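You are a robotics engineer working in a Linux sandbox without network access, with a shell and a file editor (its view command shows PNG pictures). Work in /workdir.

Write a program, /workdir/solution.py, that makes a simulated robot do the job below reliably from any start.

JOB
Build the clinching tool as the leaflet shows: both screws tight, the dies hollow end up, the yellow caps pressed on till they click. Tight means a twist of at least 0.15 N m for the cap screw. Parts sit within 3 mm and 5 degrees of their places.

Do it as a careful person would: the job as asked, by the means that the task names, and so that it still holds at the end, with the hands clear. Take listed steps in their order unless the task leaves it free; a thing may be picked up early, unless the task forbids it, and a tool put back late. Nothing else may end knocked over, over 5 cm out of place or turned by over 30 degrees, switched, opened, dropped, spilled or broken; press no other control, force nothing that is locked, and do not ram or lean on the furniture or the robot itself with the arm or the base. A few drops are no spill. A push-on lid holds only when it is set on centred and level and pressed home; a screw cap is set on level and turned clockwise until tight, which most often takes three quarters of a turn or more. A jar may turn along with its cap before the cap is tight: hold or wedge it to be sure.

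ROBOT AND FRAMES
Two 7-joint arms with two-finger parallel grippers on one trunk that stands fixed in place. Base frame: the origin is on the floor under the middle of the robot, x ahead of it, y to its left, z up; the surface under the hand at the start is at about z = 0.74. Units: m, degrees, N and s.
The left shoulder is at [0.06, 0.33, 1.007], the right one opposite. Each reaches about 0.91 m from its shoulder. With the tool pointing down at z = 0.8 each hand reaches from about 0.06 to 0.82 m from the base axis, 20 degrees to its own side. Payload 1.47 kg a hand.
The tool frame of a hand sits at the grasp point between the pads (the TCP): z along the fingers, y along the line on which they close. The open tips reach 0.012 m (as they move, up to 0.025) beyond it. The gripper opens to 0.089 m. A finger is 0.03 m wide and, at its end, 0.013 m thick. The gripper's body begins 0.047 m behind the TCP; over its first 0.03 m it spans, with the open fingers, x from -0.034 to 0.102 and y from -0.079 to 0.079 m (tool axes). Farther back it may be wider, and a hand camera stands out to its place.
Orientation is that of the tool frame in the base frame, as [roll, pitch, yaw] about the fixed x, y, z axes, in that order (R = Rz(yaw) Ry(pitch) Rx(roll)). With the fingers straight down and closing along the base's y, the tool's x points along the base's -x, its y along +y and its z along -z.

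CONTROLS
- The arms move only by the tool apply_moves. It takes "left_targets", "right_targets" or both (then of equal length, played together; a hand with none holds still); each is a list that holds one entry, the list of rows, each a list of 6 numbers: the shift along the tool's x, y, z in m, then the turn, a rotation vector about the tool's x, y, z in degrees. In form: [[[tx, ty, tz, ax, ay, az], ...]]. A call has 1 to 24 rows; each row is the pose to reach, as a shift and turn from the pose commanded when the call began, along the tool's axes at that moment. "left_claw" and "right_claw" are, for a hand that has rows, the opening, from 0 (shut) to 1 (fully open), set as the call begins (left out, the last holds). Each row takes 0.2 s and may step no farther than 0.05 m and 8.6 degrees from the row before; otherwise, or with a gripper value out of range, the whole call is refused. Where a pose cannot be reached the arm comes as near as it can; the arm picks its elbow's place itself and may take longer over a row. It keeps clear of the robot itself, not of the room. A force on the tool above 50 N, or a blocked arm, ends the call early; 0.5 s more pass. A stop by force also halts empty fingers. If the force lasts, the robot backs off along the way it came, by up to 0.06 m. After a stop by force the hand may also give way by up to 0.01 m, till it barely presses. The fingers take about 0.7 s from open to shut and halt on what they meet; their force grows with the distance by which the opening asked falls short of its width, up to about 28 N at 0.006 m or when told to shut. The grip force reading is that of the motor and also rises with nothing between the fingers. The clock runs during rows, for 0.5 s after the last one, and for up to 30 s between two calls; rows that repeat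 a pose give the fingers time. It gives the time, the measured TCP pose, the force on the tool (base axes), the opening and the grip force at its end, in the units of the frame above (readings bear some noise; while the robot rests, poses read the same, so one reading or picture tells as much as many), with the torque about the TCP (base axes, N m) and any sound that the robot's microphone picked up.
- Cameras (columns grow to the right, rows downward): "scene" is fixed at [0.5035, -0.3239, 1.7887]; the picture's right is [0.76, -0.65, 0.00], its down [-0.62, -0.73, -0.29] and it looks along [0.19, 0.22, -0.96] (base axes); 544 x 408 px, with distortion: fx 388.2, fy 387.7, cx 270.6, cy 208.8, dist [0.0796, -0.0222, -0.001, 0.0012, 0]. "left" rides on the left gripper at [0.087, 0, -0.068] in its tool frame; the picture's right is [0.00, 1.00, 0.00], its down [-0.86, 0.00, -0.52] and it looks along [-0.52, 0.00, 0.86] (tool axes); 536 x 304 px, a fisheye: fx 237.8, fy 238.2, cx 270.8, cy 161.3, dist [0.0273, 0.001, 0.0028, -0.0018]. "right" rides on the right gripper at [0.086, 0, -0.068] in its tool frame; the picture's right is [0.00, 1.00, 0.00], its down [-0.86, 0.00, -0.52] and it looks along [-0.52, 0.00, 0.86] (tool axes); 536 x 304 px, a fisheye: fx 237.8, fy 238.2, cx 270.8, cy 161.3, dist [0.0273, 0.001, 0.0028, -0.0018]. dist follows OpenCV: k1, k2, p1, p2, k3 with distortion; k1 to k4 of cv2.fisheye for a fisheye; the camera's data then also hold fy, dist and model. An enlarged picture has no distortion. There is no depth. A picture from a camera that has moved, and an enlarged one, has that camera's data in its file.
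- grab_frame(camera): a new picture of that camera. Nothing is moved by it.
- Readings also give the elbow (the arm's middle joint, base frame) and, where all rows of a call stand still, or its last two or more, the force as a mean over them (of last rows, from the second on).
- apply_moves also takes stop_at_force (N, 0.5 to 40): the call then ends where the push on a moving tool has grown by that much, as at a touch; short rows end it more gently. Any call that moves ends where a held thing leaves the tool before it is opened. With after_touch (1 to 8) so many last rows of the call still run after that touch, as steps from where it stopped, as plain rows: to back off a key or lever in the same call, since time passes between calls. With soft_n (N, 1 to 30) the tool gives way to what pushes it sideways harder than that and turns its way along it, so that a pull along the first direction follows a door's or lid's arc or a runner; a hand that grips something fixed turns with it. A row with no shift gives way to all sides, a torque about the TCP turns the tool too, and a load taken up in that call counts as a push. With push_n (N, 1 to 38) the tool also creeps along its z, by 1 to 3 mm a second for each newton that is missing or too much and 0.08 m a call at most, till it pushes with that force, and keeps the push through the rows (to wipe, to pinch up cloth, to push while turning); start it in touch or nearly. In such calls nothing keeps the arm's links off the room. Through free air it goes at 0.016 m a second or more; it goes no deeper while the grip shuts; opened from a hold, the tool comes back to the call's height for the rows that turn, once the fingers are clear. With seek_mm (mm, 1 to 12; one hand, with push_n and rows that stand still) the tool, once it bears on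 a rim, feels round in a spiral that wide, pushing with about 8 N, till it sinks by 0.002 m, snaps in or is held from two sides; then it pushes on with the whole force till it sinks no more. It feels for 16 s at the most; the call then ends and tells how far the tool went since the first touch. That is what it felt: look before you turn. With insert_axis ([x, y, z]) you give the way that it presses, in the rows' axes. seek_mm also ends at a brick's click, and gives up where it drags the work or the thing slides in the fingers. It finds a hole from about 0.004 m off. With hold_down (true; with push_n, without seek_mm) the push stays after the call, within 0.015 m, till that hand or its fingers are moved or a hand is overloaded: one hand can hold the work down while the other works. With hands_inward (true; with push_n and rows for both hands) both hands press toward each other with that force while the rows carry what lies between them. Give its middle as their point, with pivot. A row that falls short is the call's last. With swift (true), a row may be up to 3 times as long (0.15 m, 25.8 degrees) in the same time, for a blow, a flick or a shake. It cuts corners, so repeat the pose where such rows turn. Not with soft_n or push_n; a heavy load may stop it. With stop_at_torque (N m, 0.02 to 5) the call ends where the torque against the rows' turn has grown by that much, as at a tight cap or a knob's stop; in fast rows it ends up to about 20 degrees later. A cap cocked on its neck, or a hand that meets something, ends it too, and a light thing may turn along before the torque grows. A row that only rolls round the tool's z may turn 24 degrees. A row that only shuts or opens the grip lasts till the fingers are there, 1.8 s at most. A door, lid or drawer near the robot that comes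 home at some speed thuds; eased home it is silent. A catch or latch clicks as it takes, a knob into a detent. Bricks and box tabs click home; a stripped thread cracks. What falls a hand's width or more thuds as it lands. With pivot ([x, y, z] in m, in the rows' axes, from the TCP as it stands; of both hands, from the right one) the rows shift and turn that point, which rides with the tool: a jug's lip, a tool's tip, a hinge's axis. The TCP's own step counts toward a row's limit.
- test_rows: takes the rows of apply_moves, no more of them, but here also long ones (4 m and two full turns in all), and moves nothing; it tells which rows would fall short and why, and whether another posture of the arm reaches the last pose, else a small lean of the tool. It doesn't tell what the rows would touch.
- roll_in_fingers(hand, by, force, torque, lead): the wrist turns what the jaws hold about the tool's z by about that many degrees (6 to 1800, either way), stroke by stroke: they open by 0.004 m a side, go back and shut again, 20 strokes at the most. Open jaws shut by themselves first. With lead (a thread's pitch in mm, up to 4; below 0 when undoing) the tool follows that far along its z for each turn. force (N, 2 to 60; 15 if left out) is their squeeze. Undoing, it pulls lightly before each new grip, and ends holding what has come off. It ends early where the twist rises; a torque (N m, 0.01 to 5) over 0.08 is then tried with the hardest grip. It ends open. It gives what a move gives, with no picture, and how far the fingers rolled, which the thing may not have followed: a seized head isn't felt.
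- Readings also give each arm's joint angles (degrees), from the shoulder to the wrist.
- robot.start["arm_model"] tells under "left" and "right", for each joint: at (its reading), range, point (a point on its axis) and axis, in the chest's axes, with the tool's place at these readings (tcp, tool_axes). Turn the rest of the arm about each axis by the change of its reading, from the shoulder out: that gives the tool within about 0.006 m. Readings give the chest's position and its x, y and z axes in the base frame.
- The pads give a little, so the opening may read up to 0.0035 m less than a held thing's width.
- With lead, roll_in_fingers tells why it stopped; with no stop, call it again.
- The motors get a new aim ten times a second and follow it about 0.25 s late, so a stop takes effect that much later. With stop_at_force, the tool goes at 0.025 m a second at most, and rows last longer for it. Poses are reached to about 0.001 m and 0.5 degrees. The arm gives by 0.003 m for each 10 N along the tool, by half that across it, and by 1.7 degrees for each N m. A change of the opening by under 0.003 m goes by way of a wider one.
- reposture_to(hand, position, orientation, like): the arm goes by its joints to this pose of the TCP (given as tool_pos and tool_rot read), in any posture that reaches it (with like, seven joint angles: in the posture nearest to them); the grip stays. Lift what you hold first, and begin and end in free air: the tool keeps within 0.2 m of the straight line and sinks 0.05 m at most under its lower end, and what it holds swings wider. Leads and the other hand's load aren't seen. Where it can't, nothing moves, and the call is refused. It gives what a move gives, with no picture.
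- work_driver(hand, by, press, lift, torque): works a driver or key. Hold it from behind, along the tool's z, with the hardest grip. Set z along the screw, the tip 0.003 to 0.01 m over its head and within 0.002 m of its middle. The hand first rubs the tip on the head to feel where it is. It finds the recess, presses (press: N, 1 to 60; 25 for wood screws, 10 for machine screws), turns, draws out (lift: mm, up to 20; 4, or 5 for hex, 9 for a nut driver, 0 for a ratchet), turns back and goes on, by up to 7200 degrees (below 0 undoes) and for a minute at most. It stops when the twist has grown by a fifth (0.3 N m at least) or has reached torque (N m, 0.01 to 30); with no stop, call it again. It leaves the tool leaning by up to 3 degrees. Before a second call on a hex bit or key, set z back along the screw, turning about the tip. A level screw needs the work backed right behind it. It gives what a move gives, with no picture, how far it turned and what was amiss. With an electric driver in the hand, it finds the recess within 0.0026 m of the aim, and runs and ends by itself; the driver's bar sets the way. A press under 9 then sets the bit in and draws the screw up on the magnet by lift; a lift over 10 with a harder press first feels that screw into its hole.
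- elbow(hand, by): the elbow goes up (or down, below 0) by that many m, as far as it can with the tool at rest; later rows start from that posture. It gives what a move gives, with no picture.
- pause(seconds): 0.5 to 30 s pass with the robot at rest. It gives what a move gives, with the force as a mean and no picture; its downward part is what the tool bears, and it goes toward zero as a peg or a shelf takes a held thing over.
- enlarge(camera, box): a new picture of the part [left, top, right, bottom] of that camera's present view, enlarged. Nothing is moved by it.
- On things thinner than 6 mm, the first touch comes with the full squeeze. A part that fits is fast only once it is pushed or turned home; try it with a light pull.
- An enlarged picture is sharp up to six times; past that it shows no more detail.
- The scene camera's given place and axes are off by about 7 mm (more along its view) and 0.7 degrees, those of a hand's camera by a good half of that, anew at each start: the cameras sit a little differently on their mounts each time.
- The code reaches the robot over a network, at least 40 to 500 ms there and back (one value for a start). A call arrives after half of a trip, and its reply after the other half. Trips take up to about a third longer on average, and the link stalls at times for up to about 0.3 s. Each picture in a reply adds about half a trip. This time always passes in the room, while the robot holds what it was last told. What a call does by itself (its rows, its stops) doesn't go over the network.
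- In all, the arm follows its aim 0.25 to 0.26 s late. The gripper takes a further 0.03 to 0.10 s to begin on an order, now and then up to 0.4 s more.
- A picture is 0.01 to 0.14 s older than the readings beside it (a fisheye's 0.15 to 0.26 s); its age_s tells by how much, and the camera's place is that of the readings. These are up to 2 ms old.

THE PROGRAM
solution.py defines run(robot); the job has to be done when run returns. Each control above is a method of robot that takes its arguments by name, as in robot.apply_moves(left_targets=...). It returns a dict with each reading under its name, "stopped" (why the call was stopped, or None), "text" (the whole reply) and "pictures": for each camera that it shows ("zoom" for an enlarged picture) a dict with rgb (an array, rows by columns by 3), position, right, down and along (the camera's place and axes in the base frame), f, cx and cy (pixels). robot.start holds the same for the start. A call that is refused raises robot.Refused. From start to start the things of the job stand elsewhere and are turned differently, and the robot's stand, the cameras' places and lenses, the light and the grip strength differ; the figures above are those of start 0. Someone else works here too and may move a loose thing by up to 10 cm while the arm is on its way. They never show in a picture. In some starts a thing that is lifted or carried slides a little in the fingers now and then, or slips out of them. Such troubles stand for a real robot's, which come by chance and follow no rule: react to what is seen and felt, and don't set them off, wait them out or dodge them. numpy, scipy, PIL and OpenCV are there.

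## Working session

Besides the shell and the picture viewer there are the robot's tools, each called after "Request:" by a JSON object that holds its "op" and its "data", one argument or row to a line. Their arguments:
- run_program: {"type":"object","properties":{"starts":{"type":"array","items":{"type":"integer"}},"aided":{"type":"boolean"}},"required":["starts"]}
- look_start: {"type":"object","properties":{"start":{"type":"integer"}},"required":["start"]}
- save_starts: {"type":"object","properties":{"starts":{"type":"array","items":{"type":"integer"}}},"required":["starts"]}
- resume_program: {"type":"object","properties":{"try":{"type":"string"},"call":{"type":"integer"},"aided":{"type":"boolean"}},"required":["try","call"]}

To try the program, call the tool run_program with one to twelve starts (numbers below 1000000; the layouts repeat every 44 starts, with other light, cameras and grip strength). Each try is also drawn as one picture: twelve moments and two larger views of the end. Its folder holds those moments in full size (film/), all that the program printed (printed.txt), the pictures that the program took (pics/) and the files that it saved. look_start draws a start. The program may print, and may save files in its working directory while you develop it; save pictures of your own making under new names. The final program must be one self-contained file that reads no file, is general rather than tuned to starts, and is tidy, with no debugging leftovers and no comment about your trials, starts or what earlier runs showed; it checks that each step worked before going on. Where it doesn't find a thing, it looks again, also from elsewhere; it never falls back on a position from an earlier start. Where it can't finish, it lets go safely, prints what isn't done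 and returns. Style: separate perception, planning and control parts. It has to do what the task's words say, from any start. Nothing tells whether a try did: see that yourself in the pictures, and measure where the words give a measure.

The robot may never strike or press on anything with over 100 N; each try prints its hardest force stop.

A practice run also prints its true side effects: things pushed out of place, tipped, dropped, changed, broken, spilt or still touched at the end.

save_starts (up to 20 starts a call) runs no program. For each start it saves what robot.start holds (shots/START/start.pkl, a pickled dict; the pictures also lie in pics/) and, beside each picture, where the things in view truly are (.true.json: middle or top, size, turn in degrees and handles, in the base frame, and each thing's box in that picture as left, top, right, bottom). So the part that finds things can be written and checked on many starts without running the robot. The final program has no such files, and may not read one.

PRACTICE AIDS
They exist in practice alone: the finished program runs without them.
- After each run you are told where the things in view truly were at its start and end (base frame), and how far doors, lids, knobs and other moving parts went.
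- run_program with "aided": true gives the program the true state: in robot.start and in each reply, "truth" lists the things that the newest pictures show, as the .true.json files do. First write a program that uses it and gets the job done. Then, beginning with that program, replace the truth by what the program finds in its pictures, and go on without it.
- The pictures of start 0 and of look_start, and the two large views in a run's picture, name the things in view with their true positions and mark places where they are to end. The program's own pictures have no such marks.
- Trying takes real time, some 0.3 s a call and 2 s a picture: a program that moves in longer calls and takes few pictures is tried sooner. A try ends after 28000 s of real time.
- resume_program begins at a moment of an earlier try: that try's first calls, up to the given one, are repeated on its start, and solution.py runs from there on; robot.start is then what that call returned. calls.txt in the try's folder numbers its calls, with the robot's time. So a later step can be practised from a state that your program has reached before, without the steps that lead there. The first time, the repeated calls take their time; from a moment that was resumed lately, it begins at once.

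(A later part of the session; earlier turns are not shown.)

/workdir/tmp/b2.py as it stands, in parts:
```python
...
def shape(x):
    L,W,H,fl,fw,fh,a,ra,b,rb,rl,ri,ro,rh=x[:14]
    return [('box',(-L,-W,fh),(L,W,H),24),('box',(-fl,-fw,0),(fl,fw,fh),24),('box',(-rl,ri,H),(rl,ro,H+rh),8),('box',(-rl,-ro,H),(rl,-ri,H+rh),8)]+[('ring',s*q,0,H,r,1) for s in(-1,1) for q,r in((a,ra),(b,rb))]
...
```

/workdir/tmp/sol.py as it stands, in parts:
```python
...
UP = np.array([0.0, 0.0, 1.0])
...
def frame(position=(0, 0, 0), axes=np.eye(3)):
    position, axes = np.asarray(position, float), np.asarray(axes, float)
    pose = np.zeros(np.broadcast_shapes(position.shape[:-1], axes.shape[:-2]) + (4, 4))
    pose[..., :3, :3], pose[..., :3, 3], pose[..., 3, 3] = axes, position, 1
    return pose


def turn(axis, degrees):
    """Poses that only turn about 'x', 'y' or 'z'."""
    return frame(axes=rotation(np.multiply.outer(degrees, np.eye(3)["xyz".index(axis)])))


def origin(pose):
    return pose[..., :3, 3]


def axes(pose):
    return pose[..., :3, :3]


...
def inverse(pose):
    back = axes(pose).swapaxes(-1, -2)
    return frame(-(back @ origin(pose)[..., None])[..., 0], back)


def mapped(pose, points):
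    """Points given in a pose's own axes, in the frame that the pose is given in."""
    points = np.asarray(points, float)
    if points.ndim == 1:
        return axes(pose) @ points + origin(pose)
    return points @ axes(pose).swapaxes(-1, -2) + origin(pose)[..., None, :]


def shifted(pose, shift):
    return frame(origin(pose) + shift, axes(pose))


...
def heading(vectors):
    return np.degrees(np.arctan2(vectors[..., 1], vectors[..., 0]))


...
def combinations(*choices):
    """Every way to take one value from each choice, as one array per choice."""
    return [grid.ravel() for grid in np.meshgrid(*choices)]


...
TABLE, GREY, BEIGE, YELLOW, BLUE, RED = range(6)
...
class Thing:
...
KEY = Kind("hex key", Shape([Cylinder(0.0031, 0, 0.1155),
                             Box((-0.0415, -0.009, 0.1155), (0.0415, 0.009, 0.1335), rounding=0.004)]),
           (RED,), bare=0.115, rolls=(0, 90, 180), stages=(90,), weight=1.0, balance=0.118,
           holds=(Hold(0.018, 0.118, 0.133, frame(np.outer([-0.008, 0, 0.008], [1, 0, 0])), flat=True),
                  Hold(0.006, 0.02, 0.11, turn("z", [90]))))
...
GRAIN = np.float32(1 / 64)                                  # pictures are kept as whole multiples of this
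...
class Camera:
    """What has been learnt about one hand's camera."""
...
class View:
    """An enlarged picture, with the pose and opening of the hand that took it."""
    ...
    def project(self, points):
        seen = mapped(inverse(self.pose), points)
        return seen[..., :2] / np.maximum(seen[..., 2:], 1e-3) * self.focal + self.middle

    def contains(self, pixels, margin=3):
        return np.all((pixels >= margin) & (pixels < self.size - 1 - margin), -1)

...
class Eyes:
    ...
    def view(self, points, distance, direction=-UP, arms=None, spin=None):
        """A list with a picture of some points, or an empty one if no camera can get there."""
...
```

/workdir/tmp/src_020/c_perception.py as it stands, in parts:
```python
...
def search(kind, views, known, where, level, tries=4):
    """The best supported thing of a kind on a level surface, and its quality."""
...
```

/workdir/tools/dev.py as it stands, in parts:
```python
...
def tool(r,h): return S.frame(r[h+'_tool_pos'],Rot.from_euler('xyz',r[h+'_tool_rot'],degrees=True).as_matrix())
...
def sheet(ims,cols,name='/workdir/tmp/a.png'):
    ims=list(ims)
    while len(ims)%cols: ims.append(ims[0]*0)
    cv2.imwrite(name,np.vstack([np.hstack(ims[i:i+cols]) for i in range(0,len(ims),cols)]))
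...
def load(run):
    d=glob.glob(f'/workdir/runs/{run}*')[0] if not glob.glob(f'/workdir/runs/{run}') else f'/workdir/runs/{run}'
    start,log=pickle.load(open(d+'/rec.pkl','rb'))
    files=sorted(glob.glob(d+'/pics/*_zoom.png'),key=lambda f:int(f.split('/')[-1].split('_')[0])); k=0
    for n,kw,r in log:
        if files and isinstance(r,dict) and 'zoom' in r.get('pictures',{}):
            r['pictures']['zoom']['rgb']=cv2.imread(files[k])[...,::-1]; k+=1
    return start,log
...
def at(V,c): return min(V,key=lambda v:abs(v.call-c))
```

```bash
cd /workdir; cat > tools/keyset.py <<'E'
exec(open('/workdir/tools/dev.py').read())
def keyset(pat='*'):
    for f in sorted(glob.glob(f'/workdir/tmp/key_{pat}.pkl')):
        run=f.split('key_')[1][:-4]; out,base,things,log=pickle.load(open(f,'rb')); items=[]
        for k,o in enumerate(out):
            cam=S.Camera(); cam.mount=o['mount']; cam.balance=o['balance']
            v=S.View(o['pic'],cam,o['tool'],o['gap']); v.call=o['call']; v.h=h=o['h']; v.run=run
            # what followed
            end=out[k+1]['call'] if k+1<len(out) else v.call+25
            v.tip=None; v.note=''; touched=None
            j=v.call-1
            while not(log[j][0]=='apply_moves' and log[j][1].get(h+'_claw')==0): j-=1
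            v.pick=j+1; v.picktool=tool(log[j][2],h)
            for n,kw,r in log[v.call:end-1]:
                if n=='enlarge' or h+'_claw' in kw: break
                if not isinstance(r,dict) or h+'_tool_pos' not in r: continue
                T=tool(r,h)
                if kw.get('stop_at_force')==3: touched=T
                if kw.get('push_n')==6 and touched is not None:
                    heads=S.mapped(base,[[s*0.04,0,0.043+0.008] for s in(-1,1)]); head=min(heads,key=lambda p:np.linalg.norm(p-T[:3,3]))
                    v.note='touch%.1f sink%.1f %s'%((touched[2,3]-head[2])*1000,(touched[2,3]-T[2,3])*1000,'TQ' if r['stopped'] else '')
                    if r['stopped'] or 0.003<touched[2,3]-T[2,3]<0.008: v.tip=S.mapped(S.inverse(T),head-0.0055*S.UP); v.up=T[2,:3]
            items.append(v)
        yield run,items,base,things
def ends(v):
    eye=S.mapped(S.inverse(v.tool),S.origin(v.pose)); b=np.arange(5,70,0.02)
    rays=np.c_[-np.sin(np.radians(b)),0*b,np.cos(np.radians(b))]
    px=v.project(S.mapped(v.tool,eye*[1,0,1]+0.12*rays)); ok=v.contains(px,1)
    red=(v.at(v.labels,px)==S.RED)&ok
    if not red.any(): return np.nan,np.nan,False
    return b[red][0],b[red][-1],b[red][-1]<b[ok][-1]-0.1
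E
cat > tmp/q.py <<'E'
exec(open('/workdir/tools/keyset.py').read())
for run,items,base,things in keyset('03*'):
    last=None
    for v in items[:9]:
        n,f,ok=ends(v)
        print(run[:3],run[9:],v.pick,v.call,'%.2f %.2f%s'%(n,f,' ' if ok else '!'),v.note,'' if v.tip is None else (v.tip*1000).round(1))
E
python tmp/q.py
```

```text
030 44 479 483 33.24 65.94  touch136.1 sink0.0  
030 44 479 492 33.26 66.02  touch134.6 sink3.8 TQ [-40.8  -0.  131.2]
030 44 479 505 33.20 66.06   
030 44 479 507 33.20 66.04  touch135.9 sink-0.4  
030 44 479 516 33.20 66.06  touch135.6 sink-0.4  
030 44 479 525 33.32 66.14  touch136.0 sink0.1  
030 44 479 535 33.26 66.18   
030 44 479 537 33.30 66.24  touch136.6 sink8.1  
030 44 479 549 33.24 66.22  touch136.5 sink7.9  [-48.3   6.7 125.9]
030 45 448 452 28.02 61.98   
030 45 448 454 28.04 62.02  touch134.0 sink3.6 TQ [  3.5  -0.5 135.9]
030 45 448 466 28.04 62.02  touch135.1 sink4.8 TQ [  3.4  -0.6 135.8]
030 45 448 481 28.18 62.48   
030 53 338 342 25.42 57.16   
030 53 338 344 25.38 57.10   
030 53 338 346 25.38 57.06  touch144.0 sink8.5  
030 53 338 360 25.48 57.18   
030 53 338 362 25.46 57.24  touch143.7 sink5.0 TQ [  2.4  -1.6 144.2]
030 53 338 378 25.50 57.36  touch140.3 sink0.2 TQ [  2.3  -1.4 145.6]
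030 53 338 390 24.26 55.66   
030 53 338 392 24.20 55.56   
030 58 309 313 24.06 55.40   
030 58 309 315 24.10 55.36  touch151.5 sink0.0  
030 58 309 326 24.12 55.36  touch151.5 sink0.2  
030 58 309 338 24.10 55.34  touch151.4 sink0.3  
030 58 309 350 24.14 55.40  touch151.5 sink0.1  
030 58 309 360 24.10 55.40  touch150.5 sink3.9 TQ [  1.   -1.1 152.1]
030 58 309 370 24.10 55.44   
030 58 309 372 24.08 55.30   
030 58 309 374 24.08 55.32  touch142.3 sink17.0  
030 60 297 301 25.38 61.68  touch135.5 sink3.0 TQ [ -0.3   0.8 138. ]
030 60 297 314 25.40 61.66  touch136.4 sink3.9 TQ [  0.2   0.7 138. ]
030 60 297 326 25.24 61.78   
030 61 321 325 29.64 61.04  touch138.0 sink3.9 TQ [ -0.9  -0.5 139.6]
030 61 321 335 29.62 60.98  touch137.9 sink4.0 TQ [ -1.   -0.9 139.4]
030 61 321 349 29.52 61.12   
030 63 328 332 27.18 45.46  touch136.5 sink4.0 TQ [  0.5  -0.5 138. ]
030 63 328 344 27.26 60.12  touch136.5 sink4.1 TQ [  0.3  -1.  137.9]
030 63 328 358 27.10 60.24   
030 66 296 301 26.06 59.08  touch136.7 sink3.7 TQ [  1.2   0.2 138.5]
030 66 296 311 25.98 59.16  touch136.3 sink3.1 TQ [  0.9  -0.1 138.7]
030 66 296 323 25.96 59.22   
030 66 296 331 25.98 59.24   
031 103 390 394 30.16 61.88  touch134.1 sink4.9 TQ [  1.3  -0.1 134.7]
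031 103 390 403 30.10 61.80  touch134.0 sink0.1  
031 103 390 413 30.10 61.82   
031 103 390 415 30.14 61.74   
031 103 390 417 30.10 61.80  touch132.9 sink3.6 TQ [  1.3  -0.4 134.8]
031 103 390 429 30.20 62.14   
031 106 307 311 25.98 61.10  touch135.5 sink4.0 TQ [  0.7  -0.8 137. ]
031 106 307 324 26.02 61.08  touch135.3 sink3.8 TQ [  0.9  -0.4 137. ]
031 106 307 338 25.98 61.26   
031 108 315 319 25.68 58.78  touch135.4 sink5.1 TQ [  1.   -1.4 135.8]
031 108 315 329 25.70 58.90  touch130.4 sink-0.2 TQ [  0.8  -0.6 136.1]
031 108 315 344 25.66 58.96   
031 109 353 357 25.08 58.08  touch138.6 sink5.0 TQ [  1.5   0.  139.1]
031 109 353 367 25.22 57.96  touch138.4 sink4.9 TQ [  1.8  -0.  139. ]
031 109 353 381 25.10 57.94   
031 90 330 334 34.72 67.16! touch134.4 sink0.4  
031 90 330 342 34.76 67.18! touch134.2 sink0.0  
031 90 330 353 34.72 67.14! touch134.0 sink-0.1  
031 90 330 361 34.68 67.08! touch133.8 sink0.3  
031 90 330 369 34.62 67.18! touch132.5 sink4.4 TQ [-46.7  -0.3 126.2]
031 90 330 380 34.74 67.12! touch131.8 sink4.2 TQ [-50.3  -0.5 124.5]
031 90 330 395 34.80 67.26!  
031 90 330 397 34.78 67.24!  
031 94 300 304 28.68 64.30  touch130.2 sink0.1 TQ [  0.8   0.5 135.6]
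031 94 300 316 28.58 46.62  touch134.8 sink0.1  
031 94 300 330 28.72 47.14  touch134.8 sink5.1 TQ [  0.3  -0.5 135.2]
031 94 300 344 28.82 64.60   
031 98 292 296 27.42 59.42  touch132.7 sink3.8 TQ [ -1.2  -0.3 134.4]
031 98 292 311 27.48 59.42  touch133.7 sink5.1 TQ [ -1.5   0.3 134.1]
031 98 292 325 27.40 59.68   
031 99 331 335 25.72 59.18  touch137.4 sink3.7 TQ [ -1.9  -0.1 139.2]
031 99 331 345 25.82 59.14  touch137.1 sink3.2 TQ [ -2.   -0.  139.4]
031 99 331 359 25.54 59.06   
032 132 392 396 37.34 66.80! touch135.8 sink-0.1  
032 132 392 406 37.44 66.78! touch136.0 sink0.2  
032 132 392 417 37.48 66.82! touch136.0 sink0.1  
032 132 392 425 37.38 66.74! touch134.8 sink4.1 TQ [-40.9  -0.7 130.8]
032 132 392 438 37.42 66.82! touch135.6 sink0.0  
032 132 392 446 37.50 66.76! touch135.8 sink0.0  
032 132 392 453 37.52 66.76! touch134.4 sink3.7 TQ [-41.5  -1.  130.7]
032 132 392 470 37.52 66.84!  
032 134 358 362 34.34 66.04  touch135.7 sink3.9 TQ [-41.3  -0.9 132. ]
032 134 358 374 34.34 66.10  touch136.8 sink-0.1  
032 134 358 386 34.30 65.42   
032 134 358 388 34.32 65.46  touch136.3 sink4.1 TQ [-39.    0.  133.5]
032 134 358 403 34.32 65.68   
032 135 340 344 26.04 60.24  touch133.7 sink0.1 TQ [  0.9   0.4 139.1]
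032 135 340 353 26.08 60.26  touch138.5 sink4.9 TQ [  1.    0.  139.1]
032 135 340 364 24.50 58.54   
032 135 340 366 24.52 58.44   
032 139 370 374 28.64 62.66  touch129.8 sink0.0 TQ [ -0.1  -0.1 135.3]
032 139 370 388 28.66 62.68  touch133.8 sink4.1 TQ [ -0.6  -0.6 135.2]
032 139 370 402 28.82 63.16   
032 141 288 292 28.66 63.68  touch129.8 sink3.9 TQ [ -1.6  -0.2 131.4]
032 141 288 306 28.68 63.56  touch130.5 sink-0.1  
032 141 288 316 28.68 46.10  touch130.5 sink-0.3  
032 141 288 326 28.74 63.52  touch130.7 sink0.1  
032 141 288 336 28.74 46.26  touch130.7 sink0.0  
032 141 288 347 28.72 63.56  touch129.5 sink3.6 TQ [ -2.   -0.5 131.4]
032 141 288 358 28.60 63.82   
032 145 480 484 27.48 60.56  touch136.9 sink0.3  
032 145 480 494 27.42 60.56  touch137.0 sink0.2  
032 145 480 506 26.48 59.36   
032 145 480 508 26.52 59.32  touch140.8 sink0.1  
032 145 480 518 26.44 59.32  touch139.9 sink4.2 TQ [ -1.5  -0.6 141.2]
032 145 480 528 26.56 59.36  touch140.8 sink0.2  
032 145 480 542 26.58 59.36  touch140.6 sink4.7 TQ [ -1.8  -0.  141.4]
032 145 480 554 26.46 59.52   
032 149 276 280 26.28 59.32  touch138.0 sink4.0 TQ [  1.2  -0.4 139.5]
032 149 276 293 26.36 59.34  touch137.5 sink3.5 TQ [  1.3  -1.1 139.5]
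032 149 276 307 26.14 59.22   
032 155 294 298 24.02 59.52  touch136.0 sink3.8 TQ [ -0.   -1.5 137.7]
032 155 294 311 24.04 59.48  touch136.9 sink4.5 TQ [ -0.8  -0.5 137.9]
032 155 294 326 24.10 59.72   
036 145 457 461 23.32 55.46   
036 145 457 463 23.32 55.42  touch152.4 sink4.6 TQ [ -2.2  -0.5 153.3]
036 145 457 472 23.42 55.52  touch152.5 sink4.8 TQ [ -2.5  -0.4 153.2]
036 35 308 312 34.36 67.24! touch136.0 sink0.6  
036 35 308 325 34.34 67.14! touch134.5 sink4.1 TQ [-41.5  -0.3 130.5]
036 35 308 339 34.44 67.20! touch134.5 sink4.5 TQ [-44.2  -0.7 129.3]
036 35 308 356 34.54 66.68   
036 35 308 358 34.56 66.66   
036 38 306 310 26.58 62.14  touch136.2 sink3.5 TQ [  0.9   0.7 138.2]
036 38 306 319 26.58 62.12  touch136.4 sink3.8 TQ [  0.9  -0.1 138.1]
036 38 306 329 26.72 62.34   
036 44 343 347 33.26 66.04  touch136.2 sink5.4 TQ [-43.6  -0.4 130.4]
036 44 343 360 33.24 64.56   
036 44 343 362 33.30 64.62  touch138.1 sink0.1  
036 44 343 373 33.06 64.46   
036 44 408 412 33.54 66.84   
036 44 408 414 33.58 66.94!  
036 44 408 416 33.54 66.86  touch125.2 sink0.4  
036 44 408 424 33.58 67.02!  
036 44 408 426 33.60 66.98! touch125.1 sink0.4  
036 46 360 364 36.12 66.88! touch131.0 sink0.2  
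036 46 360 374 36.26 66.26   
036 46 360 376 36.22 66.32  touch130.6 sink0.2  
036 46 360 389 36.20 66.24   
036 46 360 391 36.26 66.32   
036 46 360 393 36.22 66.26  touch130.6 sink0.0  
036 46 360 407 36.34 66.34   
036 46 360 409 36.30 46.74  touch130.4 sink0.2  
036 46 360 422 36.30 66.36  touch130.3 sink0.0  
036 57 484 488 23.54 59.52  touch137.6 sink3.5 TQ [  1.   -0.2 139.6]
036 57 484 499 23.80 59.52  touch135.5 sink1.5 TQ [  0.5  -0.2 139.5]
036 57 484 512 23.68 59.66   
036 62 328 332 24.92 57.28  touch138.7 sink0.2  
036 62 328 343 24.92 57.22  touch138.6 sink0.1  
036 62 328 356 24.92 57.22  touch134.8 sink1.2 TQ [  1.1  -0.7 139.1]
036 62 328 370 25.00 57.30  touch138.4 sink0.2  
036 62 328 381 24.92 57.28  touch138.5 sink0.1  
036 62 328 395 24.98 57.32  touch138.3 sink4.6 TQ [  0.8  -0.8 139.2]
036 62 328 406 24.20 56.30   
036 62 328 408 24.14 56.32   
036 9 380 384 24.00 57.34   
036 9 380 386 23.98 57.36  touch134.9 sink-0.2 TQ [  0.7  -0.2 140.6]
036 9 380 395 23.88 57.32  touch138.6 sink3.7 TQ [  0.4  -0.5 140.4]
036 9 380 408 23.90 57.42   
```

```bash
cd /workdir; cat > tmp/q.py <<'E'
exec(open('/workdir/tools/dev.py').read())
rows=[]
for f in sorted(glob.glob('/workdir/tmp/key_*.pkl')):
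    run=f.split('key_')[1][:-4]; out,base,things,log=pickle.load(open(f,'rb'))
    heads=S.mapped(base,[[s*0.04,0,0.051] for s in(-1,1)])
    for i,(n,kw,r) in enumerate(log):
        if n=='apply_moves' and kw.get('push_n')==6 and log[i-1][1].get('stop_at_force')==3 and 'pivot' in kw:
            h='left' if 'left_targets' in kw else 'right'; T0=tool(log[i-1][2],h); j=i
            while log[j+1][1].get('push_n')==6: j+=1
            T=tool(log[j][2],h); tip=S.mapped(T0,kw['pivot']); head=min(heads,key=lambda p:np.linalg.norm(p-tip))
            sink=(T0[2,3]-T[2,3])*1000; tq=bool(log[j][2]['stopped'])
            rows.append((run,i,kw['pivot'][0]*1000,(tip[2]-head[2])*1000,sink,tq,(S.mapped(T,kw['pivot'])[2]-head[2])*1000,np.hypot(*log[j][2][h+'_wrist_force'][:2])))
import collections
by=collections.defaultdict(list)
for r in rows: by[r[0]].append(r)
for k,v in by.items(): print(k[:3],k[9:],'x%.0f'%v[0][2],' '.join('%s%.1f/%.1f'%('*' if r[5] else '',r[3],r[4]) for r in v[:16]))
e=np.array([r[6] for r in rows if r[5]]); print(np.percentile(e,[0,5,50,95,100]), np.percentile([r[7] for r in rows if r[5]],[50,95,100]))
E
python tmp/q.py
```

```text
025 0 x-40 -1.9/0.2 *-1.9/5.1 *-2.3/4.4
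025 1 x-0 *-2.3/4.0 *-5.9/0.3
025 11 x1 *-3.1/5.0 *-2.9/3.2
025 14 x-1 *-2.3/4.0 *-1.6/5.1
025 16 x1 *-2.2/3.8 -1.4/1.4 *-2.0/5.1
025 17 x0 *-2.6/3.6 *-2.7/3.6
025 19 x-1 *-2.3/3.7 *-1.6/4.6
025 9 x-1 *-0.8/5.0 *-2.0/3.6
028 20 x-2 *-2.3/3.9 *-3.0/4.7
028 21 x-0 *-1.9/4.7 *-3.6/2.8
028 22 x-1 *-0.8/5.4 *-2.3/3.5
028 23 x-0 -0.5/0.0 *-1.8/3.5 *-1.9/3.6
028 24 x-1 *-2.5/3.7 *-2.0/4.3
028 25 x0 *-2.0/3.8 -0.8/0.1 *-5.7/0.0
028 26 x-0 -1.3/-0.1 *-2.2/3.7 *-2.3/3.9
028 27 x-24 *-3.5/23.2 *-2.7/23.6 -3.3/0.0 *-3.7/4.7 *-4.2/4.7
029 47 x1 *-2.2/3.3 *-1.5/4.1
029 48 x-42 -2.3/-0.1 -4.4/0.4 -4.3/-0.1 -4.5/-0.1 -4.2/-0.1 -4.1/0.0 *-5.0/4.3 -4.0/0.1 -3.6/0.1 -3.9/0.0 -3.5/0.0 *-4.2/4.9
029 49 x-1 *-0.7/5.0 -0.5/0.3 -0.7/0.0 *-2.0/3.8
029 51 x2 *-1.4/4.9 *-2.5/0.2
029 52 x0 *-1.9/3.4 *-2.0/3.3
029 56 x-2 -1.1/0.3 *-1.2/4.8 *-6.3/-0.2
029 57 x-1 -1.1/0.3 *-2.0/4.0 *-2.3/3.7
029 71 x-2 *-0.8/5.0 -1.6/8.5 *-2.6/3.9
030 44 x-41 -1.2/0.0 *-1.9/3.8 -3.0/-0.4 -3.2/-0.4 -2.7/0.1 -1.0/8.1 -1.3/7.9 -1.5/8.1 -1.1/8.0 -1.0/7.9 *-2.4/3.7
030 45 x2 *-2.7/3.6 *-1.5/4.8
030 53 x-4 -1.6/8.5 *-1.0/5.0 *-4.2/0.2
030 58 x-4 -0.8/0.0 -0.7/0.2 -0.9/0.3 -0.8/0.1 *-1.9/3.9 -6.1/17.0 -11.0/16.3 -3.2/0.1 -3.3/0.0 *-3.3/4.8
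030 60 x-1 *-3.8/3.0 *-2.8/3.9
030 61 x-1 *-1.3/3.9 *-1.5/4.0
030 63 x0 *-2.5/4.0 *-2.7/4.1
030 66 x1 *-2.0/3.7 *-2.4/3.1
031 103 x1 *-0.3/4.9 -2.5/0.1 *-2.1/3.6
031 106 x0 *-2.6/4.0 *-2.5/3.8
031 108 x1 *-0.8/5.1 *-5.8/-0.2
031 109 x-0 *-1.5/5.0 *-1.7/4.9
031 90 x-41 -2.2/0.4 -2.1/0.0 -2.3/-0.1 -2.6/0.3 *-3.6/4.4 *-3.8/4.2
031 94 x-0 *-6.3/0.1 -2.1/0.1 *-2.3/5.1
031 98 x-2 *-2.5/3.8 *-1.4/5.1
031 99 x-2 *-2.1/3.7 *-2.4/3.2
032 132 x-40 -1.9/-0.1 -1.7/0.2 -1.7/0.1 *-3.0/4.1 -1.9/0.0 -1.6/0.0 *-3.0/3.7
032 134 x-41 *-1.9/3.9 -0.5/-0.1 *-1.3/4.1
032 135 x1 *-6.0/0.1 *-1.1/4.9
032 139 x-0 *-5.8/0.0 *-1.7/4.1
032 141 x-2 *-4.8/3.9 -3.5/-0.1 -3.4/-0.3 -3.1/0.1 -2.8/0.0 *-3.7/3.6
032 145 x-2 -2.3/0.3 -1.9/0.2 -2.8/0.1 *-3.8/4.2 -2.7/0.2 *-2.7/4.7
032 149 x1 *-1.3/4.0 *-1.9/3.5
032 155 x-1 *-2.0/3.8 *-0.9/4.5
036 145 x-3 *-2.4/4.6 *-2.4/4.8
036 35 x-40 -1.6/0.6 *-3.0/4.1 *-2.8/4.5
036 38 x-0 *-2.5/3.5 *-2.3/3.8
036 44 x-42 *-0.5/5.4 -2.1/0.1 -9.9/0.4 -10.3/0.4 -12.4/0.5 -12.5/18.1 *-1.3/4.1
036 46 x-38 -6.4/0.2 -10.5/0.2 -7.3/0.0 -10.4/0.2 -10.8/0.0 -10.2/0.2 -2.6/0.3 -3.4/0.0 -3.2/0.5 -3.4/0.3 -3.1/0.2 -3.2/0.5 -3.1/0.1 *-3.1/5.1 -0.8/0.2 *-2.2/5.2
036 57 x0 *-2.5/3.5 *-4.4/1.5
036 62 x1 -1.0/0.2 -1.3/0.1 *-5.2/1.2 -1.7/0.2 -1.7/0.1 *-1.8/4.6
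036 9 x0 *-5.2/-0.2 *-1.6/3.7
[-26.4602  -8.4933  -6.1481  -5.2659  -2.6825] [0.6364 1.4142 1.7692]
```

```bash
cd /workdir; cat > tmp/q.py <<'E'
exec(open('/workdir/tools/keyset.py').read())
def strip(v,n):
    eye=S.mapped(S.inverse(v.tool),S.origin(v.pose)); b=n+1-np.arange(0,13,0.1)[::-1]; y=np.arange(-0.012,0.012,0.0004)
    B,Y=np.meshgrid(b,y,indexing='ij'); R=0.21
    P=eye*[1,0,1]+np.dstack([-R*np.sin(np.radians(B)),Y,R*np.cos(np.radians(B))])
    px=v.project(S.mapped(v.tool,P.reshape(-1,3))).reshape(*B.shape,2).astype(np.float32)
    im=cv2.remap(v.image,px,None,cv2.INTER_LINEAR)[...,::-1]/64
    im=np.uint8(255*(im/255)**0.7); im=cv2.resize(im,None,fx=1.3,fy=1.3)
    if v.tip is not None:
        d=v.tip-eye; tb=np.degrees(np.arctan2(-d[0],d[2])); r=int((tb-b[0])/0.1*1.3); im[r:r+1,:8]=(0,0,255)
    cv2.putText(im,v.run[1:3]+'_'+v.run[9:],(1,10),0,0.35,(0,255,255),1); cv2.putText(im,str(v.call),(1,22),0,0.35,(0,255,255),1)
    return im
ims=[]
for run,items,base,things in keyset('0[23][0-9]*'):
    c=[v for v in items if v.note]
    for v in c[:2]+c[2:7:2]: ims.append(strip(v,ends(v)[0]))
print(len(ims)); sheet(ims[:147],21)
E
python tmp/q.py
```

```text
154
```

View /workdir/tmp/a.png

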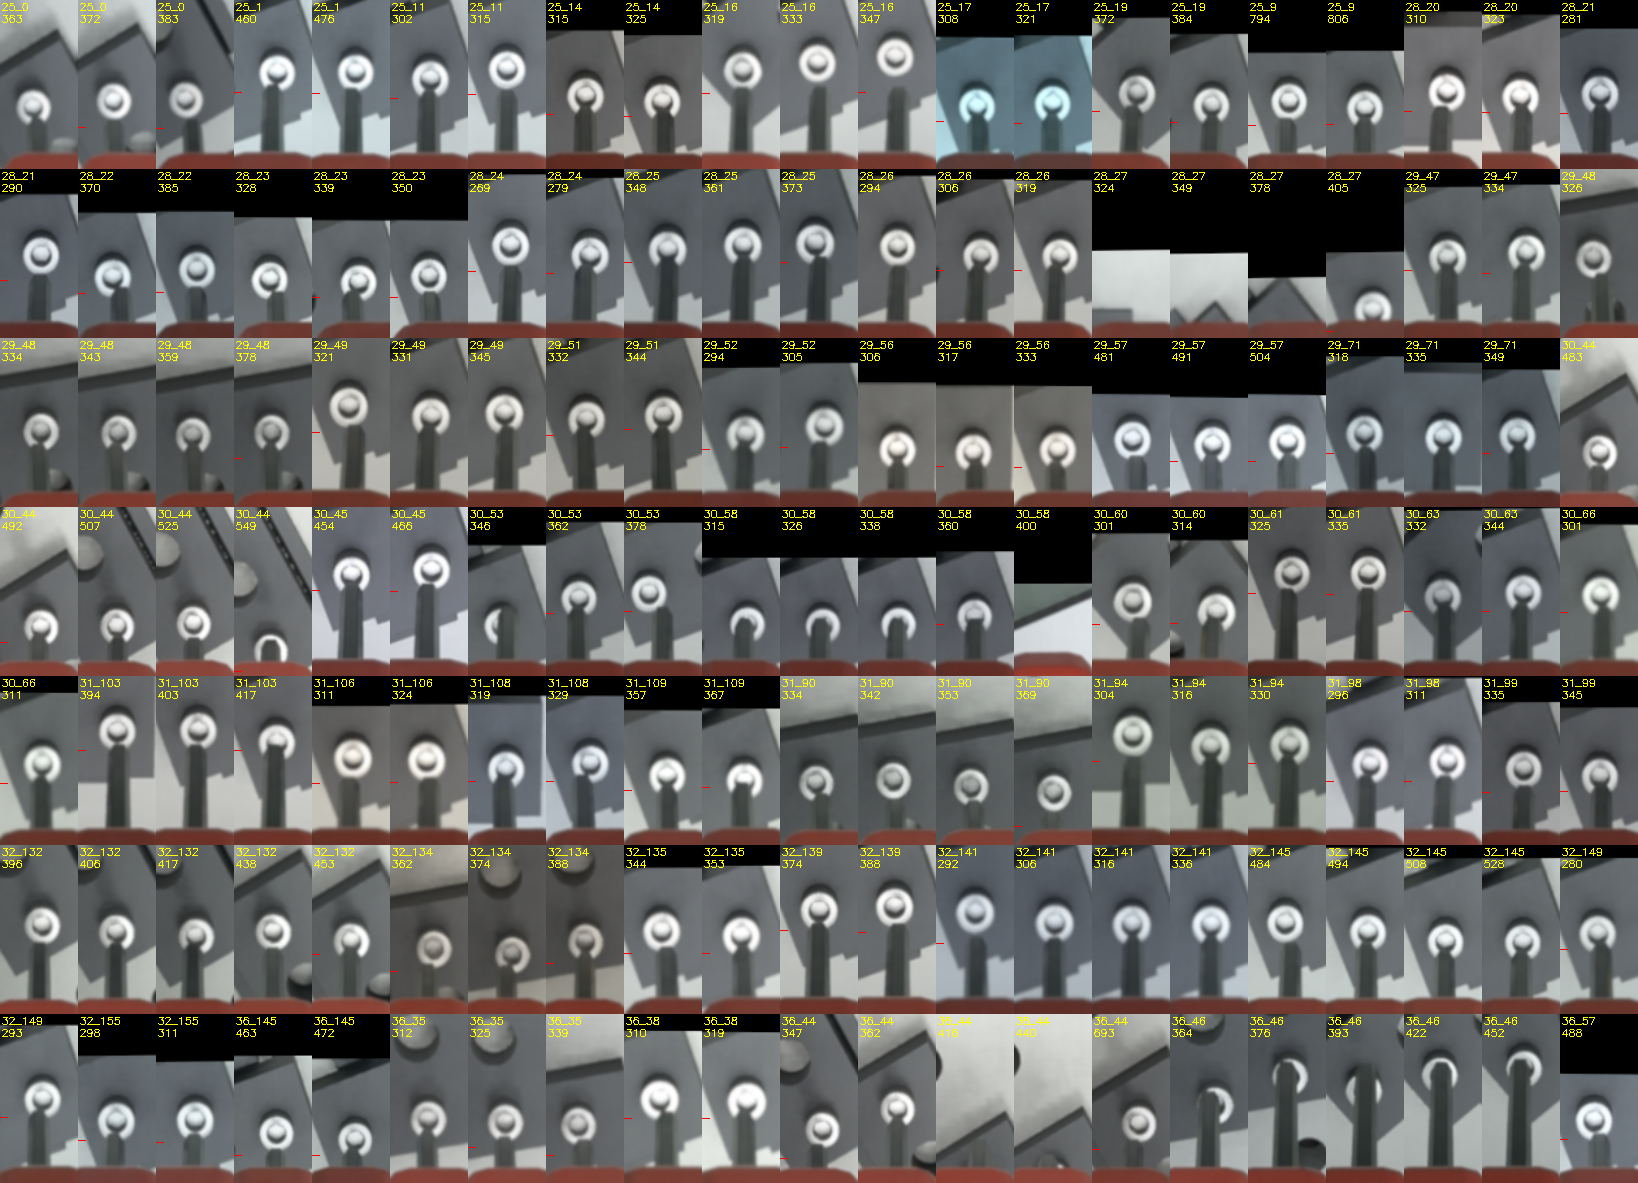

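```bash
cd /workdir; sed -n 1,94p src/a_geometry.py; cat tools/snap.py; cat tools/build.sh; cat tools/ed.py
```

```text
"""Builds the clinching tool with two arms and their hand cameras.

The file has five parts: geometry, models of the things, perception, planning and control.
Lengths are in metres and angles in degrees. A pose is a 4 x 4 matrix in the base frame, and
most functions also take stacks of poses.
"""
from dataclasses import dataclass, field
from functools import cached_property, lru_cache, partial

import cv2
import numpy as np
from scipy.linalg import block_diag
from scipy.spatial import KDTree
from scipy.spatial.transform import Rotation

# ======================================================================================
# Geometry
# ======================================================================================

UP = np.array([0.0, 0.0, 1.0])


def rotation(vectors):
    """Rotation matrices of rotation vectors given in degrees."""
    vectors = np.array(vectors, float)
    matrices = Rotation.from_rotvec(vectors.reshape(-1, 3), degrees=True).as_matrix()
    return matrices.reshape(vectors.shape[:-1] + (3, 3))


def rotation_vector(matrices):
    vectors = Rotation.from_matrix(matrices.reshape(-1, 3, 3)).as_rotvec(degrees=True)
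    return vectors.reshape(matrices.shape[:-1])


def frame(position=(0, 0, 0), axes=np.eye(3)):
    position, axes = np.asarray(position, float), np.asarray(axes, float)
    pose = np.zeros(np.broadcast_shapes(position.shape[:-1], axes.shape[:-2]) + (4, 4))
    pose[..., :3, :3], pose[..., :3, 3], pose[..., 3, 3] = axes, position, 1
    return pose


def turn(axis, degrees):
    """Poses that only turn about 'x', 'y' or 'z'."""
    return frame(axes=rotation(np.multiply.outer(degrees, np.eye(3)["xyz".index(axis)])))


def origin(pose):
    return pose[..., :3, 3]


def axes(pose):
    return pose[..., :3, :3]


def z_axis(pose):
    return pose[..., :3, 2]


def inverse(pose):
    back = axes(pose).swapaxes(-1, -2)
    return frame(-(back @ origin(pose)[..., None])[..., 0], back)


def mapped(pose, points):
    """Points given in a pose's own axes, in the frame that the pose is given in."""
    points = np.asarray(points, float)
    if points.ndim == 1:
        return axes(pose) @ points + origin(pose)
    return points @ axes(pose).swapaxes(-1, -2) + origin(pose)[..., None, :]


def shifted(pose, shift):
    return frame(origin(pose) + shift, axes(pose))


def twisted(pose, twist, about):
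    """A pose shifted by twist[:3] and turned by twist[3:] about a point."""
    spin = rotation(twist[..., 3:])
    return frame(about + twist[..., :3] + spin @ (origin(pose) - about), spin @ axes(pose))


def unit(vectors):
    return vectors / (np.linalg.norm(vectors, axis=-1, keepdims=True) + 1e-12)


def angle(a, b):
    return np.degrees(np.arccos(np.clip(np.sum(unit(a) * unit(b), -1), -1, 1)))


def tilt(pose):
    return angle(z_axis(pose), UP)


def swing(a, b):
"""snap.py RUN UPTO : replays a run with its own program, and saves the state at each search"""
import sys,os,importlib.util,tempfile
exec(open('/workdir/tools/dev.py').read())
run,upto=sys.argv[1],int(sys.argv[2])
os.chdir(tempfile.mkdtemp())
spec=importlib.util.spec_from_file_location('old',f'/workdir/runs/{run}/solution.py'); M=importlib.util.module_from_spec(spec); sys.modules['old']=M; spec.loader.exec_module(M)
R=Replay(run,upto); out=[]; cams={}
_look=M.Arm.look
def look(a,*x,**k):
    v=_look(a,*x,**k); v.call=R.i; cams[a.side]=a.camera; return v
M.Arm.look=look
_d=M.Bench.discover
def disc(s,kind,views,*h):
    st=dict(kind=kind.name,things=[(t.kind.name,t.pose.copy(),t.fitted) for t in s.things],outline=s.outline,calls=[v.call for v in views],hint=h[0].pose.copy() if h and h[0] else None,
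      vacancy=(s.vacancy.kind.name,s.vacancy.pose) if getattr(s,'vacancy',None) else None,mounts={k:c.mount for k,c in cams.items()})
    r=_d(s,kind,views,*h); st['found']=None if r is None else r.pose.copy(); out.append(st); return r
M.Bench.discover=disc
_c=M.Bench.candidates
def cand(s,kind,views,hint):
    if sys._getframe(1).f_code.co_name!="discover":
        out.append(dict(kind="decoy "+kind.name,things=[(t.kind.name,t.pose.copy(),t.fitted) for t in s.things],outline=s.outline,calls=[v.call for v in views],hint=None,vacancy=None,found=None,mounts={k:c.mount for k,c in cams.items()}))
        return [(0.0,None)]
    return _c(s,kind,views,hint)
M.Bench.candidates=cand
try: M.run(R)
except KeyboardInterrupt as e: print(run,e,R.i)
pickle.dump(out,open(f'/workdir/tmp/snap_{run}.pkl','wb'))
#!/bin/sh
# build.sh [extra dev file]
cat /workdir/src/*.py /workdir/tools/tail.py $1 > /workdir/solution.py
python3 -m py_compile /workdir/solution.py && echo built
class Ed:
    def __init__(s,name):
        import glob; s.p=glob.glob(f'/workdir/src/{name}*')[0]; s.s=open(s.p).read()
    def rep(s,a,b,n=1):
        assert s.s.count(a)>=1 and (n==0 or s.s.count(a)==n),(s.s.count(a),a); s.s=s.s.replace(a,b); s.save(); return s
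    def cut(s,a,b,new):
        i=s.s.index(a); j=len(s.s) if b is None else s.s.index(b,i+1); s.s=s.s[:i]+new+s.s[j:]; s.save(); return s
    def save(s): open(s.p,'w').write(s.s)
```

```bash
cd /workdir; cat > tmp/keyfit.py <<'E'
def fit_key_in_hand(key, view, debug=None):
    """Finds how the key, held by its handle, has slid and swung between the pads. The picture shows where the
    handle begins and ends and, against a light ground, how far the dark shaft stands out beyond it."""
    eye, grip = mapped(inverse(view.tool), origin(view.pose)) * [1, 0, 1], inverse(view.tool) @ key.pose
    bearings, lanes = np.arange(10, 70, 0.04), np.outer([-5.5, -1.5, 0, 1.5, 5.5], [0, 0.001, 0])
    pixels = view.project(mapped(view.tool, eye + mapped(turn("y", -bearings), 0.21 * UP)[:, None] + lanes))
    shown = view.contains(pixels[:, 2], 1)
    red = bearings[shown & (view.at(view.labels, pixels[:, 2]) == RED)]
    if not len(red):
        return
    shade = np.log(GRAIN * view.at(view.image, pixels).mean(-1) + 10)
    ground, middle = shade[:, [0, -1]].min(1), shade[:, 1:-1].mean(1)
    shaft = (np.clip((ground - middle) / 0.4, 0, 1) - 0.5) * (shown & (bearings < red[0]))
    gains = 0.04 * np.cumsum(shaft[::-1])[::-1]

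    slips = np.column_stack(combinations(np.arange(-0.01, 0.0101, 0.0005), np.arange(-0.01, 0.025, 0.0005),
                                         np.arange(-16, 16.1, 0.25)))
    grips = frame(slips[:, :2] @ [[1, 0, 0], [0, 0, 1]] + 0.018 * UP) @ turn("y", slips[:, 2]) @ shifted(grip, -0.018 * UP)

    def limits(points, rounding):
        offsets = mapped(grips, points) - eye
        middles, halves = heading(offsets[..., [2, 0]] * [1, -1]), np.degrees(rounding / np.linalg.norm(offsets, axis=-1))
        return np.min(middles - halves, 1), np.max(middles + halves, 1)

    handle = KEY.shape.solids[1]
    near, far = limits(handle.hull - handle.rounding * np.sign(handle.hull - origin(handle.pose)), handle.rounding)
    tip, _ = limits([[-0.003, 0, 0], [0.003, 0, 0]], 0)
    cost = ((near - red[0]) / 0.3) ** 2 + ((np.minimum(far, bearings[shown][-1]) - red[-1]) / 0.4) ** 2
    cost += abs(slips) @ [1 / 0.003, 1 / 0.005, 1 / 3] - 12 * np.interp(tip, bearings, gains)
    key.pose = view.tool @ grips[cost.argmin()]
    if debug is not None:
        k=cost.argmin(); debug.update(slip=slips[k],gain=np.interp(tip[k], bearings, gains),tip=tip[k],near=near[k]-red[0],far=far[k]-red[-1],best=bearings[np.argmax(gains+1e-6*bearings)])
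E
cat > tools/bench_key.py <<'E'
exec(open('/workdir/tools/keyset.py').read())
import re
if os.path.exists('/workdir/tmp/keyfit.py'): exec(open('/workdir/tmp/keyfit.py').read(),S.__dict__)
def priors(run,items):
    """grip at each pick, from the trace and the first pivot"""
    log=pickle.load(open(f'/workdir/tmp/key_{run}.pkl','rb'))[3]; out={}
    fits={int(l.split()[0]):np.array(re.search(r'd\((.*?)\)mm',l).group(1).split(),float)/1000 for l in open(f'/workdir/runs/{run}/trace.txt') if 'fit_in_hand' in l}
    for p in {v.pick for v in items}:
        j=next((i for i in range(p,len(log)) if 'pivot' in log[i][1] or any('claw' in k for k in log[i][1])),None)
        if j is None or 'pivot' not in log[j][1]: continue
        tip=np.array(log[j][1]['pivot'])-sum(d for c,d in fits.items() if p<c<=j)
        T=next(v.picktool for v in items if v.pick==p)
        out[p]=S.frame(tip,S.axes(S.inverse(T)@S.turn('z',S.heading(T[:3,1])-90)))
    return out,log
if __name__=='__main__':
  E=[]
  for run,items,base,things in keyset(sys.argv[1]):
    P,log=priors(run,items)
    for v in items[:12]:
        if v.pick not in P: continue
        key=S.Thing(S.KEY,v.tool@P[v.pick]); d={}; t0=time.time()
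        S.fit_key_in_hand(key,v,d); g=S.inverse(v.tool)@key.pose
        if v.tip is not None:
            old=next(np.array(k['pivot']) for n,k,r in log[v.call:] if 'pivot' in k)
            side=np.cross([0,1,0],v.up); e=[(x-v.tip)@side*1000 for x in (S.origin(g),old)]+[(S.origin(g)-v.tip)@v.up*1000]; E.append(e)
            print(run[:3],run[9:],v.call,'slip',(d['slip']*[1000,1000,1]).round(1),'gain%.1f near%.1f far%.1f'%(d['gain'],d['near'],d['far']),'err %.1f old %.1f up %.1f'%tuple(e),'%.1fs'%(time.time()-t0))
  E=np.array(E); print(np.median(E,0),np.percentile(abs(E-np.median(E,0)),[50,90],axis=0))
E
python tools/bench_key.py '03[26]*'
```

```text
032 132 425 slip [ 0.   7.  -3.2] gain1.9 near0.1 far1.6 err 3.8 old -0.5 up -6.6 1.0s
032 132 453 slip [ 0.   6.5 -4. ] gain0.1 near0.0 far1.9 err 4.8 old 0.0 up -5.8 0.8s
032 134 362 slip [-0.5  6.  -7.5] gain0.0 near-0.1 far0.1 err 13.7 old -0.2 up -2.6 0.6s
032 134 388 slip [ 0.5  4.5 -3.2] gain1.0 near0.0 far-0.1 err 6.9 old -1.0 up -1.9 0.6s
032 135 344 slip [ 4.5  0.  -2.8] gain1.8 near0.1 far-0.2 err 2.2 old 0.4 up -0.6 1.4s
032 135 353 slip [ 5.5 -1.5 -1.5] gain1.8 near0.1 far-0.1 err -1.4 old 1.2 up 0.8 0.6s
032 139 374 slip [-1.  -0.5  0.2] gain2.7 near-0.1 far-0.0 err 1.2 old 0.3 up 0.1 0.6s
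032 139 388 slip [-1.  -0.5  0.2] gain2.7 near-0.1 far-0.1 err 0.7 old -0.1 up 0.0 0.8s
032 141 292 slip [ 2.5 -4.  -2.2] gain2.3 near0.1 far-0.1 err 0.8 old 0.6 up 0.9 0.6s
032 141 347 slip [ 2.5 -4.  -1.8] gain2.4 near0.1 far-0.1 err -0.6 old 1.0 up 0.9 1.5s
032 145 518 slip [ 4.   1.  -2.5] gain1.7 near0.0 far0.1 err 0.6 old 1.1 up 1.1 0.6s
032 145 542 slip [ 4.   0.5 -1.8] gain1.7 near0.1 far0.1 err -1.3 old 1.0 up 1.8 0.6s
032 149 280 slip [ 4.5 -0.5 -1.5] gain2.1 near0.1 far-0.3 err -0.7 old 0.1 up 0.3 0.6s
032 149 293 slip [ 4.5 -0.5 -2.2] gain2.0 near0.0 far-0.1 err 0.9 old -0.0 up 0.4 1.2s
032 155 298 slip [ 2.5 -0.5 -2.8] gain0.8 near0.0 far-0.1 err 2.7 old 1.0 up -0.2 1.1s
032 155 311 slip [ 2.5 -0.5 -2.5] gain0.6 near0.0 far-0.1 err 1.4 old -0.3 up -0.0 0.7s
036 145 463 slip [ 3. 14. -3.] gain0.5 near0.1 far-0.1 err 0.8 old 0.6 up 0.5 0.6s
036 145 472 slip [ 3.  13.5 -3.2] gain0.5 near0.1 far-0.0 err 1.0 old 0.9 up 0.9 0.6s
036 35 325 slip [ 2.  3. -4.] gain0.6 near0.1 far-0.0 err 3.3 old -0.4 up -2.8 0.6s
036 35 339 slip [ 0.   5.  -7.8] gain0.0 near0.0 far0.5 err 9.6 old -2.2 up -4.0 1.4s
036 38 310 slip [ 4.5 -0.5 -2.8] gain1.9 near0.0 far-0.1 err 2.0 old 1.3 up 0.0 0.6s
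036 38 319 slip [ 4.5 -0.5 -2.8] gain1.9 near0.0 far-0.1 err 2.0 old 0.7 up -0.0 1.5s
036 44 347 slip [ 1.5  0.  -2.8] gain0.4 near0.1 far-0.2 err -0.2 old -2.2 up -0.3 1.2s
036 57 488 slip [ 4.5 -1.  -2.2] gain1.0 near0.1 far-0.0 err 1.3 old 0.9 up 1.0 0.6s
036 57 499 slip [ 4.5 -1.  -1.8] gain1.0 near-0.1 far-0.1 err -0.3 old 0.6 up 0.8 0.6s
036 62 356 slip [ 5.  -0.5 -2.2] gain1.5 near0.1 far0.0 err 1.0 old 0.7 up 0.5 0.6s
036 62 395 slip [ 4.5  0.  -2.2] gain1.4 near0.1 far-0.2 err 1.2 old 0.7 up 0.1 0.6s
036 9 386 slip [ 4.   1.5 -2.2] gain1.2 near0.1 far-0.0 err 1.1 old 0.3 up 0.9 0.8s
036 9 395 slip [ 5.   0.5 -1.8] gain1.5 near-0.0 far0.0 err -1.1 old -0.3 up 1.6 0.6s
[1.1476 0.3687 0.1414] [[1.0662 0.552  0.7195]
 [4.0717 1.0546 3.135 ]]
```

```bash
cd /workdir; cat > tmp/q.py <<'E'
exec(open('/workdir/tools/keyset.py').read())
rows=[]
for run,items,base,things in keyset('*'):
    for v in items:
        if v.tip is None or 'TQ' not in v.note: continue
        n,f,ok=ends(v)
        if f<50: continue
        eye=S.mapped(S.inverse(v.tool),S.origin(v.pose)); up=v.picktool[2,:3]
        rows.append((run,v.call,n,f if ok else np.nan,*eye[[0,2]],*v.tip[[0,2]],np.degrees(np.arctan2(up[0],-up[2]))))
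pickle.dump(rows,open('/workdir/tmp/keyrows.pkl','wb'))
E
python tmp/q.py; cat > tmp/q2.py <<'E'
import pickle,numpy as np
rows=pickle.load(open('/workdir/tmp/keyrows.pkl','rb'))
A=np.array([r[2:] for r in rows]); n,f,ex,ez,tx,tz,p=A.T
def pred(H,z0,z1,r,dp=0,dz=0):
    a=np.radians(p+dp); ux,uz=np.sin(a),-np.cos(a); lo=[];hi=[]
    for s in(-1,1):
        for z in(z0+r,z1-r):
            x=tx+ux*z+s*(H-r)*np.cos(a)-ex; zz=tz+dz+uz*z+s*(H-r)*np.sin(a)-ez
            b=np.degrees(np.arctan2(-x,zz)); h=np.degrees(r/np.hypot(x,zz)); lo.append(b-h); hi.append(b+h)
    return np.min(lo,0),np.max(hi,0)
a,b=pred(0.0415,0.1155,0.1335,0.004)
seen=set()
for r,x,y in zip(rows,a-n,b-f):
    if r[0] in seen: continue
    seen.add(r[0]); print(r[0][:3],r[0][9:],'p%.1f %.2f %.2f'%(r[-1],x,y),end=' | ')
print(); print(np.nanmedian(a-n),np.nanmedian(b-f))
ok=np.isfinite(f); print(np.polyfit((a-n)[ok],(b-f)[ok],1))
a2,b2=pred(0.0415,0.1155,0.1335,0.004,dp=1); print('per degree',np.median(a2-a),np.median(b2-b))
a2,b2=pred(0.0425,0.1155,0.1335,0.004); print('per mm half length',np.median(a2-a),np.median(b2-b))
a2,b2=pred(0.0415,0.1155,0.1335,0.004,dz=0.001); print('per mm dz',np.median(a2-a),np.median(b2-b))
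E
python tmp/q2.py; python - <<'E'
import json
for t in json.load(open('/workdir/shots/0/pics/000_scene.true.json'))['things']:
    if 'key' in t['name']: print(t)
E
```

```text
025 0 p9.1 2.58 0.39 | 025 1 p1.5 -0.89 -0.30 | 025 11 p-1.0 2.53 0.12 | 025 14 p-0.9 2.22 0.13 | 025 16 p-1.2 2.39 -0.06 | 025 17 p-1.5 2.40 0.13 | 025 19 p-1.0 2.21 0.02 | 025 9 p-1.1 2.27 0.16 | 028 20 p2.0 -1.10 -0.56 | 028 21 p0.2 0.54 -0.38 | 028 22 p-1.1 2.48 0.25 | 028 23 p-1.0 2.17 0.03 | 028 24 p-0.9 2.59 -0.14 | 028 25 p-1.7 2.55 -0.17 | 028 26 p-1.0 1.96 0.02 | 028 27 p1.7 18.83 12.26 | 029 47 p-1.3 2.09 -0.14 | 029 48 p9.3 4.09 nan | 029 49 p-0.7 2.53 -0.12 | 029 51 p0.9 -1.30 -0.56 | 029 56 p1.7 -0.66 -0.46 | 029 57 p-1.0 2.07 -0.07 | 029 71 p2.0 -1.19 -0.60 | 030 44 p9.1 2.32 0.13 | 030 45 p0.2 -1.14 -0.54 | 030 53 p-2.5 2.03 0.07 | 030 58 p-1.2 0.72 -0.18 | 030 60 p-0.8 2.74 -0.01 | 030 61 p-1.0 2.09 -0.12 | 030 63 p-1.1 2.56 0.24 | 030 66 p-1.8 2.12 0.06 | 031 103 p0.7 -1.13 -0.63 | 031 106 p-1.4 2.44 0.05 | 031 108 p0.6 -1.26 -0.52 | 031 109 p-1.7 2.18 -0.04 | 031 90 p9.2 6.29 nan | 031 94 p1.6 -1.62 -0.61 | 031 98 p2.1 -1.12 -0.55 | 031 99 p-0.9 2.45 0.13 | 032 132 p8.7 3.65 nan | 032 134 p8.9 2.28 0.27 | 032 135 p-1.5 2.56 0.20 | 032 139 p1.0 -1.08 -0.40 | 032 141 p0.1 2.39 -0.13 | 032 145 p-0.6 2.43 0.18 | 032 149 p-1.8 2.30 0.08 | 032 155 p-0.7 2.16 0.08 | 036 145 p-0.5 2.84 0.42 | 036 35 p8.9 3.65 nan | 036 38 p-1.3 2.61 0.03 | 036 44 p9.5 3.29 0.68 | 036 46 p9.7 -6.01 -1.19 | 036 57 p-1.3 2.14 -0.09 | 036 62 p-1.5 2.06 0.18 | 036 9 p-1.9 2.01 -0.03 | 
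2.268320880249629 0.023562893111339633
[ 0.40355139 -0.63485202]
per degree -1.2191466400212754 -0.2230631084608774
per mm half length -0.49834983508522157 0.18929811593386958
per mm dz -0.2752447104877547 -0.3382150981456675
{'name': 't-handle hex key', 'centre': [0.69, -0.532, 0.811], 'size': [0.084, 0.018, 0.134], 'yaw': -90.0, 'tilt': 1, 'foot_top_z': [0.743, 0.879], 'box': [382, 325, 416, 360]}
```

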